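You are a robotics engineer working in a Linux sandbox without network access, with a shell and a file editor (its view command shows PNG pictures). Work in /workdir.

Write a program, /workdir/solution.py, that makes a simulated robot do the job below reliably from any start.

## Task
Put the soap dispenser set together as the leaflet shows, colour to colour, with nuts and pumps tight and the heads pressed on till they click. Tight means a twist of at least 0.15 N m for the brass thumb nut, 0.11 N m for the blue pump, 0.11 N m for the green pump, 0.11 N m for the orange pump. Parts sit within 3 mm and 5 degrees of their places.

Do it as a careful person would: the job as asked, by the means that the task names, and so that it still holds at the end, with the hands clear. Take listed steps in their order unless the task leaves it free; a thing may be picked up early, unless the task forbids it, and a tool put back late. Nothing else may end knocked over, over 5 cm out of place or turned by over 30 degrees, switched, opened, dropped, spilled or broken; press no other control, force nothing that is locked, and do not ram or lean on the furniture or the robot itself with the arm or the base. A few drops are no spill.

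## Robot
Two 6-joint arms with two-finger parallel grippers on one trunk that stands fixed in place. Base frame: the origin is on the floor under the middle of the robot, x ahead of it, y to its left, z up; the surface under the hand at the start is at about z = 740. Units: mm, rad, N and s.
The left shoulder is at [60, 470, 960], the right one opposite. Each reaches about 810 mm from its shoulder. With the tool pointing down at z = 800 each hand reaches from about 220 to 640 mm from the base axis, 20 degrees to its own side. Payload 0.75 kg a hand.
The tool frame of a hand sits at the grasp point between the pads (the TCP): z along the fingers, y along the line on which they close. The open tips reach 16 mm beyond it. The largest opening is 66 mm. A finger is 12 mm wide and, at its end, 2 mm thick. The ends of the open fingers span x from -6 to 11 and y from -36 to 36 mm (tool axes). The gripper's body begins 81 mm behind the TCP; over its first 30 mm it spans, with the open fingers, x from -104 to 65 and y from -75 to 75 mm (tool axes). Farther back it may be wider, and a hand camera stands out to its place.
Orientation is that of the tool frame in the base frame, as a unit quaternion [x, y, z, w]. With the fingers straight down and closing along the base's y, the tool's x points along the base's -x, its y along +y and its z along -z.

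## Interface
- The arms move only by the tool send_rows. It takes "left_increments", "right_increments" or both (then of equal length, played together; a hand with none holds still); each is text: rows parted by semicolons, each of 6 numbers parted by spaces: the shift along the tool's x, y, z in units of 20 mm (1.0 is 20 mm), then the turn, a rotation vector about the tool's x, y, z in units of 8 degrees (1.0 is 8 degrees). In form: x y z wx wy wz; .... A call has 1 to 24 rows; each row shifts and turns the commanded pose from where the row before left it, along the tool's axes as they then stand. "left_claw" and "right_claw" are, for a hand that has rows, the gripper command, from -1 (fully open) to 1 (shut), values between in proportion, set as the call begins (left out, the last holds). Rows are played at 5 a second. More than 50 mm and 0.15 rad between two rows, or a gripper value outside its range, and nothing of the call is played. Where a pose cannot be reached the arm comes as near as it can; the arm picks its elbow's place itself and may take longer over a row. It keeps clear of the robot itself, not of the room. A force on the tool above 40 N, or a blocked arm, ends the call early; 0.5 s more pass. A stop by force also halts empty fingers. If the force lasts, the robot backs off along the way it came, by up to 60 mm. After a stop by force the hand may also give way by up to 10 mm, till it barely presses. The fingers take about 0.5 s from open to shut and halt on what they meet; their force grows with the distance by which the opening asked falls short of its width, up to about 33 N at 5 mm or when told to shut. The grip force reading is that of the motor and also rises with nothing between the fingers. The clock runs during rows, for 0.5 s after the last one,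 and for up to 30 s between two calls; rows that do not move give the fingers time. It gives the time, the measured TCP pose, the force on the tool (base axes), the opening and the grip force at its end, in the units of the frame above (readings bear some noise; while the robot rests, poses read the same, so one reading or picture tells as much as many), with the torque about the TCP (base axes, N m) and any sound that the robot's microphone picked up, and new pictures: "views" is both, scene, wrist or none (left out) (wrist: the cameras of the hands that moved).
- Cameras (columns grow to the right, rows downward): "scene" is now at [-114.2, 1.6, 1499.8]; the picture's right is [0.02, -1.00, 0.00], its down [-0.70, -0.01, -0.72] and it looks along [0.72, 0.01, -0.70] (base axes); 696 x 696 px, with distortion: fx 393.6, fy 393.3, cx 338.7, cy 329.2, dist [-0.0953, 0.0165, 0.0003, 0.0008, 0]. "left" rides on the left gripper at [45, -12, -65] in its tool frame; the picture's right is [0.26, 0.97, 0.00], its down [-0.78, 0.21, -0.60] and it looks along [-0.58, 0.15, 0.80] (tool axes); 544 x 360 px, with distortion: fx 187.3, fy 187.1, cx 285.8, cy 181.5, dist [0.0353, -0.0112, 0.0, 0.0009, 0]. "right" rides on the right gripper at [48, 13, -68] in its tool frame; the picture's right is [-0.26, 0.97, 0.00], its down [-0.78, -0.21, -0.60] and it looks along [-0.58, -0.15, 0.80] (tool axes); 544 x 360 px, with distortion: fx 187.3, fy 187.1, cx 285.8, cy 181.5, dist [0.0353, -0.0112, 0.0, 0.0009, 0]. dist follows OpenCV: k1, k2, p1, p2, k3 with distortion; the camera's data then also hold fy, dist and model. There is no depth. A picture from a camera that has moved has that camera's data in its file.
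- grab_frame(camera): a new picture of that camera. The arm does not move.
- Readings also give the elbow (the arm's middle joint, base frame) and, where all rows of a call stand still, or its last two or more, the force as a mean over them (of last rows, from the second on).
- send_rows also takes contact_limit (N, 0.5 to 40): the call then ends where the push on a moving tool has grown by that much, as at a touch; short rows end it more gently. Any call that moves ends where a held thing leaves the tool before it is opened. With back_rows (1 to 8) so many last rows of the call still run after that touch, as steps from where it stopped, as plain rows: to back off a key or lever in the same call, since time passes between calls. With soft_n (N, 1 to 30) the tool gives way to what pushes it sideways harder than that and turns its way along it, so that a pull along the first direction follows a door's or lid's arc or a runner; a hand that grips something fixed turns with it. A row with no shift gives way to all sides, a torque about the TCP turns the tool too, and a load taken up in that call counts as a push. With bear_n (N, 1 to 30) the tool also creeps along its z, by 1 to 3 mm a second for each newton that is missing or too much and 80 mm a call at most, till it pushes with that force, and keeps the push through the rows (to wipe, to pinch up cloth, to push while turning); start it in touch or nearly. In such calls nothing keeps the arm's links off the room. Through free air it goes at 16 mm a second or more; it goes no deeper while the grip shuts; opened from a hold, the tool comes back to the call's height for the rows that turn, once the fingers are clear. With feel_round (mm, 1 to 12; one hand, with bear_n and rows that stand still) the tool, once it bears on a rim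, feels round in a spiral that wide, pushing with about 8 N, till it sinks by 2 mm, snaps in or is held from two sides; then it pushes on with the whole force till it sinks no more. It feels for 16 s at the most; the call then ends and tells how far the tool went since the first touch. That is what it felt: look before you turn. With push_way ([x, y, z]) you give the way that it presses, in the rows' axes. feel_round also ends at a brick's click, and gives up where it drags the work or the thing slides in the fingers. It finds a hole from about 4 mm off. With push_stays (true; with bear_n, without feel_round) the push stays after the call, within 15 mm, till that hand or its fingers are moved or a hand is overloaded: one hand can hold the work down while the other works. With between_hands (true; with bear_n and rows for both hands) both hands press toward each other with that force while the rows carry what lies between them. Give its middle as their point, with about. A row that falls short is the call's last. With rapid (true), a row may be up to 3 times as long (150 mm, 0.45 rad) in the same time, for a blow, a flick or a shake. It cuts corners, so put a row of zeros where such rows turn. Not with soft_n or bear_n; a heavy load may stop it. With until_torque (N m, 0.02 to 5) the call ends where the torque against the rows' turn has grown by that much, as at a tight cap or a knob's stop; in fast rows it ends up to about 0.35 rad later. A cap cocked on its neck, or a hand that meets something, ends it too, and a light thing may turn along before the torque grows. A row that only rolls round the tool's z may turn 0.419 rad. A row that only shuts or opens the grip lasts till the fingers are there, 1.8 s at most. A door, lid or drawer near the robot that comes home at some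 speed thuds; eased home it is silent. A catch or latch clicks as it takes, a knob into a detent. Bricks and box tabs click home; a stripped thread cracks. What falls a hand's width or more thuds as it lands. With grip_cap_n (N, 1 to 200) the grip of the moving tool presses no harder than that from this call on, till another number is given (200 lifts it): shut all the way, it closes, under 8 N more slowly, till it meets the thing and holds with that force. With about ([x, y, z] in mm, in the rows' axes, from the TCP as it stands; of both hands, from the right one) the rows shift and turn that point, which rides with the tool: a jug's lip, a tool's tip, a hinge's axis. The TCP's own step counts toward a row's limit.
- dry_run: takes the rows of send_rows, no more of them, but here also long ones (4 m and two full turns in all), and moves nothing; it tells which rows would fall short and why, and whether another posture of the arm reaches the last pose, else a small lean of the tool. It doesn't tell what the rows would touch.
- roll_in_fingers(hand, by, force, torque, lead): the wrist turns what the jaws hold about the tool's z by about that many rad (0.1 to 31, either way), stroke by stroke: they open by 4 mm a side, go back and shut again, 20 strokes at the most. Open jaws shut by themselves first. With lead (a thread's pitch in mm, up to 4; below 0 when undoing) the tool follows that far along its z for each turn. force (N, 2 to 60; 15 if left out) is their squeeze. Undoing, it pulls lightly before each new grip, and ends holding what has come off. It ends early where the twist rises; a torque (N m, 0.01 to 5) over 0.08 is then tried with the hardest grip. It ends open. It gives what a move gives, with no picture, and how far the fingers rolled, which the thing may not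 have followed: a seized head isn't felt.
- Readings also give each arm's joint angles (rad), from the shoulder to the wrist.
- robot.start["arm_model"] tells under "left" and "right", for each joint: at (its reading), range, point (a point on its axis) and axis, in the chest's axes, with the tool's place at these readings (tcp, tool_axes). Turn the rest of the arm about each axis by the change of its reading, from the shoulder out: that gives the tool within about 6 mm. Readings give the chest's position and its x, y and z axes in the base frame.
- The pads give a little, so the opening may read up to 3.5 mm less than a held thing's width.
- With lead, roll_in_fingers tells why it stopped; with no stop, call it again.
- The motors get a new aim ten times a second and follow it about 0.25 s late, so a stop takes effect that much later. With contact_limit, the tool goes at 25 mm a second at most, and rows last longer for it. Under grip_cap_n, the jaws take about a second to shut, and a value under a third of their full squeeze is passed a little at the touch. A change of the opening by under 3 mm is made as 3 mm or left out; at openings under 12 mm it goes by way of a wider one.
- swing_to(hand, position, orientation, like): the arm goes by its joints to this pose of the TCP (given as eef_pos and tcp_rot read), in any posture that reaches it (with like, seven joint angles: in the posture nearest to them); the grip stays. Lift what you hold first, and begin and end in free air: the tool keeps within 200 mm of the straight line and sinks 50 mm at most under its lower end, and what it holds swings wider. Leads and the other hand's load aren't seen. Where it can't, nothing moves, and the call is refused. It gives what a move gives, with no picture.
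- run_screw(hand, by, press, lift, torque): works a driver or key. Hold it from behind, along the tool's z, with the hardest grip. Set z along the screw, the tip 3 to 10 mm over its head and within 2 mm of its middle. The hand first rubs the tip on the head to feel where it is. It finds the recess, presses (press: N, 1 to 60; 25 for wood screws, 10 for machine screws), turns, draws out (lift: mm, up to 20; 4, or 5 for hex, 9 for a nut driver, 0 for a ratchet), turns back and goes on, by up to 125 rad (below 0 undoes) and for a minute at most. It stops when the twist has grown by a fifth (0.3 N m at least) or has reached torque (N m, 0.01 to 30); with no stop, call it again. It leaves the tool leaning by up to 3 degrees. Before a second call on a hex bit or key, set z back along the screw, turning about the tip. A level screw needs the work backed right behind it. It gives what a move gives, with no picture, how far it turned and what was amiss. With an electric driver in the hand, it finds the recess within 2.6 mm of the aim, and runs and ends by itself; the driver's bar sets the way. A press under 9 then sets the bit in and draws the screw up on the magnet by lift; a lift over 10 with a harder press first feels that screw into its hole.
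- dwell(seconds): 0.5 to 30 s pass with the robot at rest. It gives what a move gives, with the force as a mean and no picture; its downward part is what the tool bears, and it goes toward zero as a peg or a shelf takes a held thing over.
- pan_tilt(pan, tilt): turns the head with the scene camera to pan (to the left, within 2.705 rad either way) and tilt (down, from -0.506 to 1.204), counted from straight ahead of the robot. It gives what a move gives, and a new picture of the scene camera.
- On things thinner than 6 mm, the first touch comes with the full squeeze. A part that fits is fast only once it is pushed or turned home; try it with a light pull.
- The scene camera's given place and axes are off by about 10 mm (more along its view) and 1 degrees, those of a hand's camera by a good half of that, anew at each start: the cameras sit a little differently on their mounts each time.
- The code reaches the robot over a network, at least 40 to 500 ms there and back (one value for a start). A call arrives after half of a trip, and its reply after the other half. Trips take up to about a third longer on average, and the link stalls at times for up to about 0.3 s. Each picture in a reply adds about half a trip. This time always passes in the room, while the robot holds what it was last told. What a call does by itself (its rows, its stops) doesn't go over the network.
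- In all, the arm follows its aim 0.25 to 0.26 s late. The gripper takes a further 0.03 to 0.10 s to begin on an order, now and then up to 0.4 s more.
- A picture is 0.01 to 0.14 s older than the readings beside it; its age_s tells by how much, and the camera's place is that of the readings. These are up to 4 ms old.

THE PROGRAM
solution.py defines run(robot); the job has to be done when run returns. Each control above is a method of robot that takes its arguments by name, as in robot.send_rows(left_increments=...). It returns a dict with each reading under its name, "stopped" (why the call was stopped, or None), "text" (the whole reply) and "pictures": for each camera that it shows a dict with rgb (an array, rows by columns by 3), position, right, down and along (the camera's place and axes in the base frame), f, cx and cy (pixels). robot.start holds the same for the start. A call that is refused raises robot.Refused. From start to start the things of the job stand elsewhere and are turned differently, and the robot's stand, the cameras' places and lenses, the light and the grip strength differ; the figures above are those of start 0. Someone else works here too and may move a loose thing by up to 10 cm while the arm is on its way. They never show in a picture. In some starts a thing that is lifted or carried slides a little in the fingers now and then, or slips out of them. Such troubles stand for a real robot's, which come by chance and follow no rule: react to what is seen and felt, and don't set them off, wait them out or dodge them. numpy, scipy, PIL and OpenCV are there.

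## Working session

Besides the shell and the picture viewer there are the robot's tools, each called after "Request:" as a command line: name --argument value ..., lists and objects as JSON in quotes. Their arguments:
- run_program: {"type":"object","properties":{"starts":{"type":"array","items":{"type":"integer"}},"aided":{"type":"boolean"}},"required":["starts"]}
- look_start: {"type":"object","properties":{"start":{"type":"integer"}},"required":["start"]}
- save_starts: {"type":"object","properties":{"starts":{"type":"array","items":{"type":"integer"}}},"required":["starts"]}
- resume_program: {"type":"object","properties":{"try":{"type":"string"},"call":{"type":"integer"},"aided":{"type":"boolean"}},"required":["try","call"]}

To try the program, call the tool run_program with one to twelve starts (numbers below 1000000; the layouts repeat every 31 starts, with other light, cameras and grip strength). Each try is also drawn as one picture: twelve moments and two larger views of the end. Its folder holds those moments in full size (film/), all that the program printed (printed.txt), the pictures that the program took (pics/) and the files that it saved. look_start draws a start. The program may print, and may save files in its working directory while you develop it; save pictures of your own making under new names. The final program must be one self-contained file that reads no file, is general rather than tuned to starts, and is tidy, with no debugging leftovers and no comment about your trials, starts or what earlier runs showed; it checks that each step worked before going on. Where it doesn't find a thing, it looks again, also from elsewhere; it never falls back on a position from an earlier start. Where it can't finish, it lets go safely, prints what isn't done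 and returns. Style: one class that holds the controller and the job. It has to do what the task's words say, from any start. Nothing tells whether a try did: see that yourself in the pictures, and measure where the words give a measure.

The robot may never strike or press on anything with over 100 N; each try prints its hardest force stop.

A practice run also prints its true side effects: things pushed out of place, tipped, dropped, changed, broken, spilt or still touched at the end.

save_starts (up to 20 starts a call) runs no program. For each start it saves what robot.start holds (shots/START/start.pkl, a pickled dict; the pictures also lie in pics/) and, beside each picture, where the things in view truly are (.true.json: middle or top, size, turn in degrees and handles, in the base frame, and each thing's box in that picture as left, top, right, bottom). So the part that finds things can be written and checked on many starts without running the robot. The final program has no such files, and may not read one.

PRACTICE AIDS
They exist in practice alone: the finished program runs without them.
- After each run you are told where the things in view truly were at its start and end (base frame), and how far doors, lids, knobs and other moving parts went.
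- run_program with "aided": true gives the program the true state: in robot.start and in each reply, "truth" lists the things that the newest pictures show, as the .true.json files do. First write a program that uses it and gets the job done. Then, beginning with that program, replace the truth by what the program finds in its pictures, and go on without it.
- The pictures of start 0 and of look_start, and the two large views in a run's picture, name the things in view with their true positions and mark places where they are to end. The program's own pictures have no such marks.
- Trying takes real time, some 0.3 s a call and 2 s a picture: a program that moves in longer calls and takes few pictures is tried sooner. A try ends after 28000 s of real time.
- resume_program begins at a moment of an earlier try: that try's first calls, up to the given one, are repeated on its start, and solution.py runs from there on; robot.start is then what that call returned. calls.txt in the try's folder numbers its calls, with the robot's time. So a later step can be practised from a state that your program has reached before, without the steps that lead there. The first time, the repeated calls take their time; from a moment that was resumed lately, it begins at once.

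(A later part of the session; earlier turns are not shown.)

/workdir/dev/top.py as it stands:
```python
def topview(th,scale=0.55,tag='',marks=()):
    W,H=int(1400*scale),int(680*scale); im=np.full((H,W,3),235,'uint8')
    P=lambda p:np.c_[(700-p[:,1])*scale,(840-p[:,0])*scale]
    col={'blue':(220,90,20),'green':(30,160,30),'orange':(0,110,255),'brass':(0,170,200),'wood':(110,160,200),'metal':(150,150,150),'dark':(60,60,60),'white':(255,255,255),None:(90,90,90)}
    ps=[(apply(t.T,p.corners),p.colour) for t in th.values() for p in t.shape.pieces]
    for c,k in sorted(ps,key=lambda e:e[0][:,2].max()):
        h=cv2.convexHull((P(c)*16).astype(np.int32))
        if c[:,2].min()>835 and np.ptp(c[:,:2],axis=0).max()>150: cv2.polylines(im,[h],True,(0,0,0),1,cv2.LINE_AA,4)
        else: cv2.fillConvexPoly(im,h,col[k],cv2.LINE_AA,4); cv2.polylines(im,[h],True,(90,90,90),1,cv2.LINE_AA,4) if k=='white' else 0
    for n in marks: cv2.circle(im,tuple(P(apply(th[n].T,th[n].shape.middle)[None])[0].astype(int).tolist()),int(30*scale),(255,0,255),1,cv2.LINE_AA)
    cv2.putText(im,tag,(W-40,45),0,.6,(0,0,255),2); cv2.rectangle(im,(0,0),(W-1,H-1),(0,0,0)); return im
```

```bash
cd /workdir && for r in 016 017 018 019; do echo "### $r"; cut -c1-150 runs/${r}_start2/printed.txt | head -34; done
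```

```text
### 016
       brass thumb nut [453.0, 451.0, 748.0] -121.0 0 
       brass thumb nut [612.0, 96.0, 748.0] 17.0 0 
144.9 l at [453.  450.6 752.6] e [ 0.  -0.4  0.1] [-0.1  0.1  0.2] F [ 4.4 -0.5 -2.4] Tz -0.05 gap 45.4 0.0 
146.6 l shut [452.2 450.2 752.4] e [-0.8 -0.8 -0.1] [-0.2  0.2  0.1] F [ 6.4  0.4 -0.1] Tz -0.09 gap 23.3 33.1 
149.5 l lift [452.7 450.7 930.9] e [-0.3 -0.3 -1.6] [-0.1  0.3 -0.1] F [ 1.6  0.7 -6. ] Tz 0.02 gap 23.3 32.9 
       brass thumb nut [452.0, 450.0, 927.0] -123.0 0 
       brass thumb nut [612.0, 96.0, 748.0] 17.0 0 
162.0 l over [468.  191.8 881.7] e [-0.  -1.2  0.7] [-0.3 -0.   0.1] F [-0.6 -0.3  0.3] Tz 0.06 gap 23.3 33.3 
       brass thumb nut [468.0, 191.0, 878.0] -123.0 1 
       brass thumb nut [612.0, 96.0, 748.0] 17.0 0 
[-0.   0.8  0. ]
172.4 l peck4 [471.7 196.5 877.9] e [ 1.4 -0.6  5.9] [-0.2 -0.3 -0.2] F [ 0.5  0.7 13.7] Tz -0.07 gap 23.2 33.0 
       brass thumb nut [471.0, 196.0, 874.0] -124.0 0 
       brass thumb nut [612.0, 96.0, 748.0] 17.0 0 
183.0 l peck3 [470.  196.2 877.8] e [ 0.4 -0.   5.8] [-0.2 -0.4  0. ] F [ 4.3 -1.4 14.6] Tz -0.08 gap 23.2 33.1 
       brass thumb nut [469.0, 196.0, 874.0] -123.0 0 
       brass thumb nut [612.0, 96.0, 748.0] 17.0 0 
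194.6 l peck2 [468.3 193.7 872.2] e [-0.8 -1.8  0.2] [-0.3 -0.2 -0.2] F [ 2.7 -1.5  4.4] Tz 0.00 gap 23.2 32.4 
       brass thumb nut [468.0, 193.0, 868.0] -124.0 0 
       brass thumb nut [612.0, 96.0, 748.0] 17.0 0 
206.2 l peck1 [469.4 194.6 877.9] e [0.8 0.  5.9] [-0.1 -0.2 -0.1] F [ 3.7 -2.3 14.2] Tz -0.02 gap 23.2 32.8 
       brass thumb nut [469.0, 194.0, 874.0] -124.0 0 
       brass thumb nut [612.0, 96.0, 748.0] 17.0 0 
213.7 l peck0 [468.1 193.4 876.7] e [ 0.1 -0.3  4.7] [-0.  -0.  -0.3] F [ 0.5 -1.  12.9] Tz -0.04 gap 23.2 33.3 
       brass thumb nut [467.0, 193.0, 873.0] -124.0 1 
       brass thumb nut [612.0, 96.0, 748.0] 17.0 0 
215.2 l push [468.1 193.4 876.4] e [ 0.1 -0.3  4.4] [-0.1 -0.2 -0.3] F [-5.1  2.1 13.1] Tz -0.02 gap 23.2 32.7 
217.9 l turn [466.2 192.2 875.8] e [-1.8 -1.6  3.8] [-0.2 -0.   0.3] F [ 2.4 -2.  13. ] Tz 0.02 gap 23.2 32.9 
220.6 l turn [465.1 192.4 872.7] e [-2.9 -1.4  0.7] [0.1 0.1 0.2] F [ 1.8 -1.2 -0.1] Tz 0.08 gap 23.2 33.0 
223.2 l turn [464.3 193.  871.8] e [-3.7 -0.8 -0.2] [0.2 0.4 0.1] F [ 3.5 -3.7  2. ] Tz 0.06 gap 23.2 33.3 
225.8 l turn [464.  193.9 871.8] e [-4.   0.1 -0.2] [0.4 0.5 0.5] F [ 1.7 -2.5  3.3] Tz 0.08 gap 23.2 33.0 
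228.5 l turn [463.4 194.8 871.6] e [-4.6  1.1 -0.4] [0.4 0.5 0.4] F [-4.3  1.9  0.1] Tz 0.06 gap 23.2 32.7 
Traceback (most recent call last):
### 017
228.5 l start [463.7 194.9 871.6] e [0. 0. 0.] [0. 0. 0.] F [-3.6  2.1  0.3] Tz 0.07 gap 23.2 33.5 
230.0 l open [465.1 194.6 871.7] e [ 1.4 -0.4  0.1] [-0.2 -0.3 -0.6] F [ 0.4 -0.5 -0.5] Tz -0.01 gap 40.1 0.1 
       brass thumb nut [466.0, 193.0, 868.0] 86.0 0 
       brass thumb nut [612.0, 96.0, 748.0] 17.0 0 
       dispenser stand [467.0, 50.0, 803.0] -90.0 0 
       brass thumb nut [466.0, 193.0, 868.0] 86.0 0 
       brass thumb nut [612.0, 96.0, 748.0] 17.0 0 
       dispenser stand [467.0, 50.0, 803.0] -90.0 0 
238.1 l at [466.6 193.1 872.3] e [0.6 0.1 0.3] [ 0.1 -0.1 -0. ] F [-10.2   6.8  -1.1] Tz -0.04 gap 40.1 0.0 
270.5 l rolled [460.4 197.7 864. ] e [-5.6  4.7 -8. ] [   1.     1.8 -173.9] F [-1.8  2.5  0.1] Tz 0.03 gap 25.2 7.9 the arm has no room for the strok
       brass thumb nut [467.0, 193.0, 867.0] -48.0 0 
       brass thumb nut [612.0, 96.0, 748.0] 17.0 0 
       dispenser stand [467.0, 50.0, 803.0] -90.0 0 
319.7 l rolled [455.1 195.4 861.9] e [-10.9   2.4 -10.1] [   0.3    0.9 -147.4] F [ 5.2 -6.2  5.5] Tz 0.05 gap 21.4 18.4 the arm has no room for the s
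       brass thumb nut [467.0, 193.0, 867.0] -68.0 0 
       brass thumb nut [612.0, 96.0, 748.0] 17.0 0 
       dispenser stand [467.0, 50.0, 803.0] -90.0 0 
370.4 l rolled [453.5 199.1 857.5] e [-12.5   6.1 -14.5] [  1.5  -0.5 -36.5] F [ 0.4 -0.2  1.2] Tz 0.04 gap 65.8 0.0 the force on the tool changed by 
       brass thumb nut [467.0, 193.0, 867.0] -70.0 0 
       brass thumb nut [612.0, 96.0, 748.0] 17.0 0 
       dispenser stand [467.0, 50.0, 803.0] -90.0 0 
### 018
242.9 l shut [466.2 191.4 874. ] e [-0.3 -1.6  2. ] [-0.1 -0.1 -0.2] F [-0.9 -0.3  0.1] Tz 0.01 gap 25.3 12.9 
245.5 l   turn [462.6 192.6 873.6] e [-3.9 -0.4  1.6] [0.4 0.6 0. ] F [-12.4   7.7   3.9] Tz 0.06 gap 25.3 12.6 
248.7 l   turn [465.8 194.7 873.1] e [-0.7  1.7  1.1] [0.3 0.4 0.2] F [-11.1   8.9   3.5] Tz 0.07 gap 23.6 16.1 
251.3 l   turn [465.8 194.6 872.9] e [-0.7  1.6  0.9] [0.2 0.2 0.6] F [ 5.7 -3.9  1. ] Tz 0.07 gap 23.6 15.8 
254.0 l   turn [465.6 195.  872.6] e [-0.9  2.   0.6] [0.2 0.2 0.6] F [ 1.4 -2.1  0.4] Tz 0.13 gap 23.6 16.0 
0 [467.0, 193.0, 867.0] -175.0 [[467.0, 50.0, 803.0]]
272.0 l shut [466.4 192.4 870.4] e [-0.6 -0.6 -0.6] [ 0.1  0.1 -0.3] F [-5.7  3.8  2.5] Tz -0.03 gap 24.2 15.9 
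274.7 l   turn [463.6 193.3 870.3] e [-3.4  0.3 -0.7] [0.3 0.5 0.1] F [-13.3   8.1  -0.6] Tz 0.08 gap 23.6 13.5 
277.3 l   turn [464.2 196.3 870.1] e [-2.8  3.3 -0.9] [0.8 0.7 0.1] F [-17.6  12.2   1.5] Tz 0.06 gap 23.6 13.9 
280.0 l   turn [466.9 197.1 869.5] e [-0.1  4.1 -1.5] [0.7 0.3 0.5] F [ 7.5 -4.1 -0.7] Tz 0.04 gap 23.5 13.5 
282.6 l   turn [468.4 195.  869.6] e [ 1.4  2.  -1.4] [0.2 0.  0.4] F [12.3 -9.4 -2.5] Tz 0.08 gap 23.5 13.4 
1 [467.0, 193.0, 866.0] -85.0 [[468.0, 50.0, 803.0]]
296.4 l shut [466.6 192.4 870. ] e [-0.4 -0.6  0. ] [-0.3 -0.1  0.3] F [11.8 -8.   0.3] Tz -0.03 gap 24.8 12.6 
299.0 l   turn [464.5 193.8 870.8] e [-2.5  0.8  0.8] [0.1 0.7 0.7] F [-13.6   9.8   2.1] Tz 0.12 gap 23.6 12.6 
2 [467.0, 193.0, 865.0] 5.0 [[468.0, 50.0, 803.0]]
320.9 l shut [466.2 193.6 868.7] e [-0.8  0.6 -0.3] [ 0.2 -0.1 -0.2] F [ 14.4 -10.2   0.1] Tz -0.07 gap 24.6 12.9 
3 [467.0, 193.0, 865.0] 96.0 [[468.0, 50.0, 803.0]]
346.5 l shut [467.  191.5 867.9] e [ 0.  -1.5 -1.1] [ 0.   0.1 -0.1] F [0.6 0.  4.9] Tz -0.04 gap 23.8 15.8 
4 [468.0, 193.0, 864.0] -175.0 [[468.0, 50.0, 803.0]]
369.8 l shut [467.1 191.5 867.2] e [-0.9 -1.5 -0.8] [ 0.   0.1 -0.3] F [ 8.2 -6.   0. ] Tz 0.01 gap 24.0 12.2 
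5 [468.0, 193.0, 863.0] -85.0 [[468.0, 50.0, 803.0]]
395.3 l shut [467.5 193.2 866.4] e [-0.5  0.2 -0.6] [ 0.1  0.1 -0.1] F [ 8.9 -5.3  0.5] Tz -0.01 gap 24.7 13.0 
6 [468.0, 193.0, 862.0] 6.0 [[468.0, 50.0, 803.0]]
418.8 l shut [468.  192.5 865.9] e [ 0.  -0.5 -0.1] [-0.2  0.1  0.1] F [12.8 -7.2  0.4] Tz -0.09 gap 24.6 12.8 
426.8 l   turn [468.1 196.1 866.1] e [0.1 3.1 0.1] [0.4 0.5 2.3] F [ 8.5 -3.9  0.2] Tz 0.32 gap 23.8 13.6 
7 [469.0, 193.0, 862.0] 169.0 [[469.0, 50.0, 803.0]]
### 019
444.7 l at [615.1 100.2 755.6] e [4.6 2.7 3.6] [-0.2 -0.4  0.4] F [2.1 0.  6.8] Tz 0.03 gap 44.6 0.1  the left wrist leant on something, up to 15 N
446.4 l shut [615.3 100.1 755.9] e [4.8 2.6 3.9] [-0.1 -0.4  0.1] F [ 0.   2.6 10.3] Tz -0.02 gap 23.2 33.2  the left wrist leant on something, up to 
(array([600.,  89., 915.]), 22.0, 3, [([468.0, 50.0], -90.0)])
456.6 l over [467.4 -92.  881. ] e [-0.1 -0.5  0.5] [-0.1  0.  -0. ] F [ 6.6 -8.4  1.5] Tz -0.02 gap 23.2 33.1 
(array([467., -90., 874.]), -11.0, 1, [([468.0, 50.0], -90.0)])
466.5 l peck [469.  -94.6 874.8] e [-0.4  0.4  1.3] [-0.3  0.1  0. ] F [ 1.5 -0.7  3.5] Tz 0.00 gap 23.2 33.4 
(array([468., -93., 868.]), -11.0, 0, [([468.0, 50.0], -90.0)])
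468.7 l down [469.2 -94.7 874.7] e [-0.2  0.2  7.2] [-0.3 -0.  -0.1] F [-6.1  7.2  8.8] Tz -0.03 gap 23.2 33.1 
(array([468., -93., 868.]), -11.0, 0, [([468.0, 50.0], -90.0)])
471.3 l turn [466.5 -95.2 874.6] e [-2.7 -0.5 -0. ] [-0.1 -0.1 -0.5] F [-14.2  13.1  -0.1] Tz 0.10 gap 23.2 33.0 
479.7 l shut [472.4 -93.3 875.1] e [3.2 1.4 0.5] [-0.3 -0.3  0.2] F [ 5.  -7.2 -0.5] Tz -0.04 gap 24.5 9.2 
483.0 l turn tool-z 0.09 [466.7 -96.2 875. ] e [-2.5 -1.5  0.3] [-0.  -0.3 -0.4] F [-12.7  10.4   0.4] Tz 0.15 gap 23.9 10.5 
0 (array([468., -93., 868.]), -128.0, 0, [([468.0, 50.0], -90.0)])
494.2 l turn tool-z 0.08 [466.4 -91.5 871.9] e [-0.1 -0.   0.4] [ 0.1 -0.2 -0.4] F [-12.3   9.4   0.8] Tz 0.17 gap 25.4 10.5 
504.5 l turn tool-z 0.14 [465.1 -91.9 869.2] e [-1.4 -0.4 -1.3] [-0.2 -0.2 -0.3] F [-11.3   9.8   0.4] Tz 0.13 gap 23.8 9.9 
516.9 l turn tool-z 0.07 [464.9 -91.7 867.4] e [-0.6 -0.2 -3.1] [-0.1 -0.6 -0.3] F [-11.1   9.9   0.1] Tz 0.16 gap 25.4 10.3 
3 (array([467., -93., 867.]), 21.0, 0, [([468.0, 50.0], -90.0)])
526.9 l turn tool-z 0.05 [465.  -93.  870.4] e [-0.5 -1.5 -0.1] [-0.2 -0.6 -0.2] F [-12.3   9.7   0.3] Tz 0.19 gap 23.8 9.9 
539.1 l turn tool-z 0.10 [465.  -92.1 870.1] e [-0.5 -0.6 -0.4] [ 0.1 -0.2 -0.2] F [-12.3  10.5   1.8] Tz 0.15 gap 25.4 9.8 
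548.1 l shut [464.3 -91.6 867.5] e [-1.2 -0.1 -3. ] [ 0.1  0.2 -0. ] F [  7.6 -15.4  -0.2] Tz 0.11 gap 24.7 9.8 
551.4 l turn tool-z 0.07 [464.4 -92.1 867. ] e [-1.1 -0.6 -3.5] [ 0.2 -0.3 -0.1] F [-11.3   8.7  -0.2] Tz 0.18 gap 23.8 9.7 
6 (array([466., -93., 867.]), -177.0, 0, [([467.0, 50.0], -90.0)])
563.8 l turn tool-z 0.14 [464.4 -90.6 867.8] e [-0.1  0.9 -2.7] [-0.1 -0.2 -0.5] F [-12.3  12.9   0.9] Tz 0.15 gap 25.4 9.8 
574.9 l turn tool-z 0.08 [462.1 -92.3 866.9] e [-2.4 -0.8 -2.6] [ 0.3 -0.4 -0.3] F [-11.2   9.4  -0.3] Tz 0.17 gap 23.8 9.5 
587.3 l turn tool-z 0.10 [460.2 -93.5 869.9] e [-2.3 -2.   0.4] [-0.2 -0.5 -0.2] F [-13.   11.4   0.5] Tz 0.12 gap 25.3 10.2 
9 (array([462., -93., 866.]), -27.0, 0, [([465.0, 50.0], -91.0)])
598.8 l turn tool-z 0.08 [459.5 -91.9 867.5] e [-1.  -0.4 -2. ] [-0.  -0.3 -0.3] F [-12.   11.1  -0.7] Tz 0.17 gap 23.8 9.6 
609.2 l turn tool-z 0.10 [459.5 -91.7 871.2] e [ 0.  -0.2  1.7] [ 0.1 -0.3 -0.3] F [-12.2  12.1   0.5] Tz 0.14 gap 25.4 10.0 
618.5 l shut [459.7 -91.5 868.5] e [ 0.2  0.  -1. ] [-0.3  0.1  0.1] F [-1.6  1.4  0.8] Tz -0.04 gap 25.0 9.4 
621.7 l turn tool-z 0.09 [459.6 -90.1 867.7] e [ 0.1  1.4 -1.8] [-0.1 -0.2 -0.1] F [-12.5  11.5   0.5] Tz 0.16 gap 23.8 9.6 
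12 (array([461., -93., 865.]), 138.0, 0, [([465.0, 50.0], -91.0)])
631.9 l turn tool-z 0.13 [459.1 -92.  868.3] e [-0.4 -0.5 -0.2] [-0.  -0.1 -0.3] F [-11.4   9.8  -0.5] Tz 0.10 gap 25.4 9.5 
642.0 l turn tool-z 0.08 [459.1 -92.1 868.5] e [-0.4 -0.6 -0. ] [-0.  -0.2 -0.4] F [-12.3  10.4   0.5] Tz 0.15 gap 23.8 10.4 
652.4 l turn tool-z 0.04 [459.2 -92.7 868.4] e [-0.3 -1.2 -0.1] [-0.1 -0.1 -0.3] F [-9.1  7.9  0.7] Tz 0.19 gap 25.4 10.1 
```

```bash
cd /workdir
grep -n "snap\|heard" runs/036_start2/printed.txt runs/037_start2/printed.txt | cut -c1-260 | head; grep -n "^\[" runs/036_start2/printed.txt | head -3; head -5 runs/036_start2/calls.txt | cut -c1-200; tail -3 runs/036_start2/calls.txt | cut -c1-200; cat dev/t23.py; cat dev/t22.py
```

```text
runs/036_start2/printed.txt:19:662.4 r F20 [467.3  48.1 898.8] e [-0.3 -0.8 -3.2] [-0.3 -0.3 -0. ] F [ 3.7  7.9 23.2] Tz -0.10 gap 24.4 33.1  heard: snap
runs/037_start2/printed.txt:2:661.6 r F20 [467.7  48.3 898.8] e [-0.1 -0.6 -2.9] [-0.3  0.1 -0. ] F [ 4.   8.9 24.5] Tz -0.18 gap 24.4 33.6  heard: snap
runs/037_start2/printed.txt:3:      cmd-meas [ -7.6 -10.1 -38. ] 959.9]|chest axes: [[1.0, 0.0, 0.0004], [0.0, 1.0, 0.0], [-0.0004, 0.0, 1.0]]|head pan, tilt: [0.162, 0.916]|heard: snap
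11:['stopped', 'text', 'time', 'chest position', 'chest axes', 'head pan, tilt', 'truth', 'pictures']
1 1.6 s swing_to
2 3.2 s swing_to
3 4.6 s send_rows
4 6.5 s send_rows
5 8.2 s send_rows
384 670.6 s grab_frame
385 672.4 s send_rows
386 672.7 s grab_frame
exec(open('/workdir/dev/t15.py').read().split("def one")[0])
def one(a):
    st,n=a; th=getworld(st); t=th[n]; res=[]; others=[o for k,o in th.items() if k!=n]; rng=np.random.default_rng(0)
    spot=apply(t.T,(0,0,12 if 'nut' in n else 17))
    for h in HANDS:
        par=np.c_[rng.uniform(-180,180,150000),rng.uniform(10,60,150000),rng.uniform(-180,180,150000)]
        inc=np.degrees(np.arcsin(abs(np.sin(np.radians(par[:,1]))*np.sin(np.radians(par[:,2]))))); par=par[inc<28]; inc=inc[inc<28]
        R=Rotation.from_euler('ZYZ',np.c_[par[:,0],180-par[:,1],par[:,2]],degrees=True).as_matrix(); P=np.tile(np.eye(4),(len(R),1,1)); P[:,:3,:3]=R; P[:,:3,3]=spot-R@(PAD+[0,0,3])
        q,c=rate(h,P,None,None); ok=np.isfinite(c); P,par,q,inc=P[ok],par[ok],q[ok],inc[ok]
        if not len(P): continue
        cl=np.concatenate([clearance(hand_balls(36),P[i:i+500],others,floor=735) for i in range(0,len(P),500)])
        for i in np.argsort(-cl)[:5]: res.append((cl[i],h[0],*par[i],inc[i],q[i,2]))
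    res.sort(reverse=True); return '%d %s %s: '%(st,n,t.T[:2,3].round())+' '.join('[%.1f %s az%d t%d r%d i%d e%.2f]'%r for r in res[:6])
from multiprocessing import Pool
C=[(4,'orange head'),(8,'right nut'),(16,'right nut'),(3,'right nut')]
with Pool(2) as p: print('\n'.join(p.map(one,C,1)))
exec(open('/workdir/dev/t15.py').read().split("def one")[0])
def best(th,n):
    t=th[n]; others=[o for k,o in th.items() if k!=n]; tb=grasp_table(t.shape.kind); M=[]
    for h in HANDS:
        c,q=hold_costs(h,t.shape,t.T,others,extra=tb.costs)
        M+=[Record(cost=c[k],hand=h,width=tb.widths[k],opening=tb.openings[k],q=q[k],stops=None) for k in np.flatnonzero(np.isfinite(c))]
    M.sort(key=lambda m:m.cost); return first_free(M,t.shape,t.T,others)
def one(a):
    st,n=a; th=getworld(st); H=th['pump holder']; home=H.T; T0=th[n].T; out='%d %s now %s: '%(st,n,desc(best(th,n),0)); R=[]
    rides=ground([H],apply(T0,th[n].shape.middle))>TABLE+1
    if 'nut' in n or (st,n)==(4,'orange head'): return out
    for d in (38,70):
        R=[]
        for a in range(0,360,45):
            for yaw in (0,-18,18):
                H.T=nudged(home,np.r_[d*np.cos(np.radians(a)),d*np.sin(np.radians(a)),0,0,0,np.radians(yaw)])
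                if rides: th[n].T=H.T@inverse(home)@T0
                hit=[k[0]+k.split()[-1][:2] for k,o in th.items() if o is not H and k!='leaflet' and clearance(part_balls(o.shape),o.T[None],[H],floor=0)[0]<0]
                if any(k in('sst','pbo') for k in hit): continue
                m=best(th,n)
                if m: R.append((m.cost,a,yaw,desc(m,0),hit))
        R.sort(); out+='\n    d%d '%d+' '.join('[a%d y%d %s %s]'%(r[1],r[2],r[3],','.join(r[4])) for r in R[:4])
    return out
from multiprocessing import Pool
C=[(0,'orange pump'),(1,'green pump'),(4,'blue pump'),(4,'green pump'),(4,'orange head'),(8,'right nut'),(8,'green pump'),(12,'green pump'),(13,'blue pump'),(16,'right nut'),(17,'orange head'),(21,'orange pump')]
with Pool(2) as p: print('\n'.join(p.map(one,C,1)))
```

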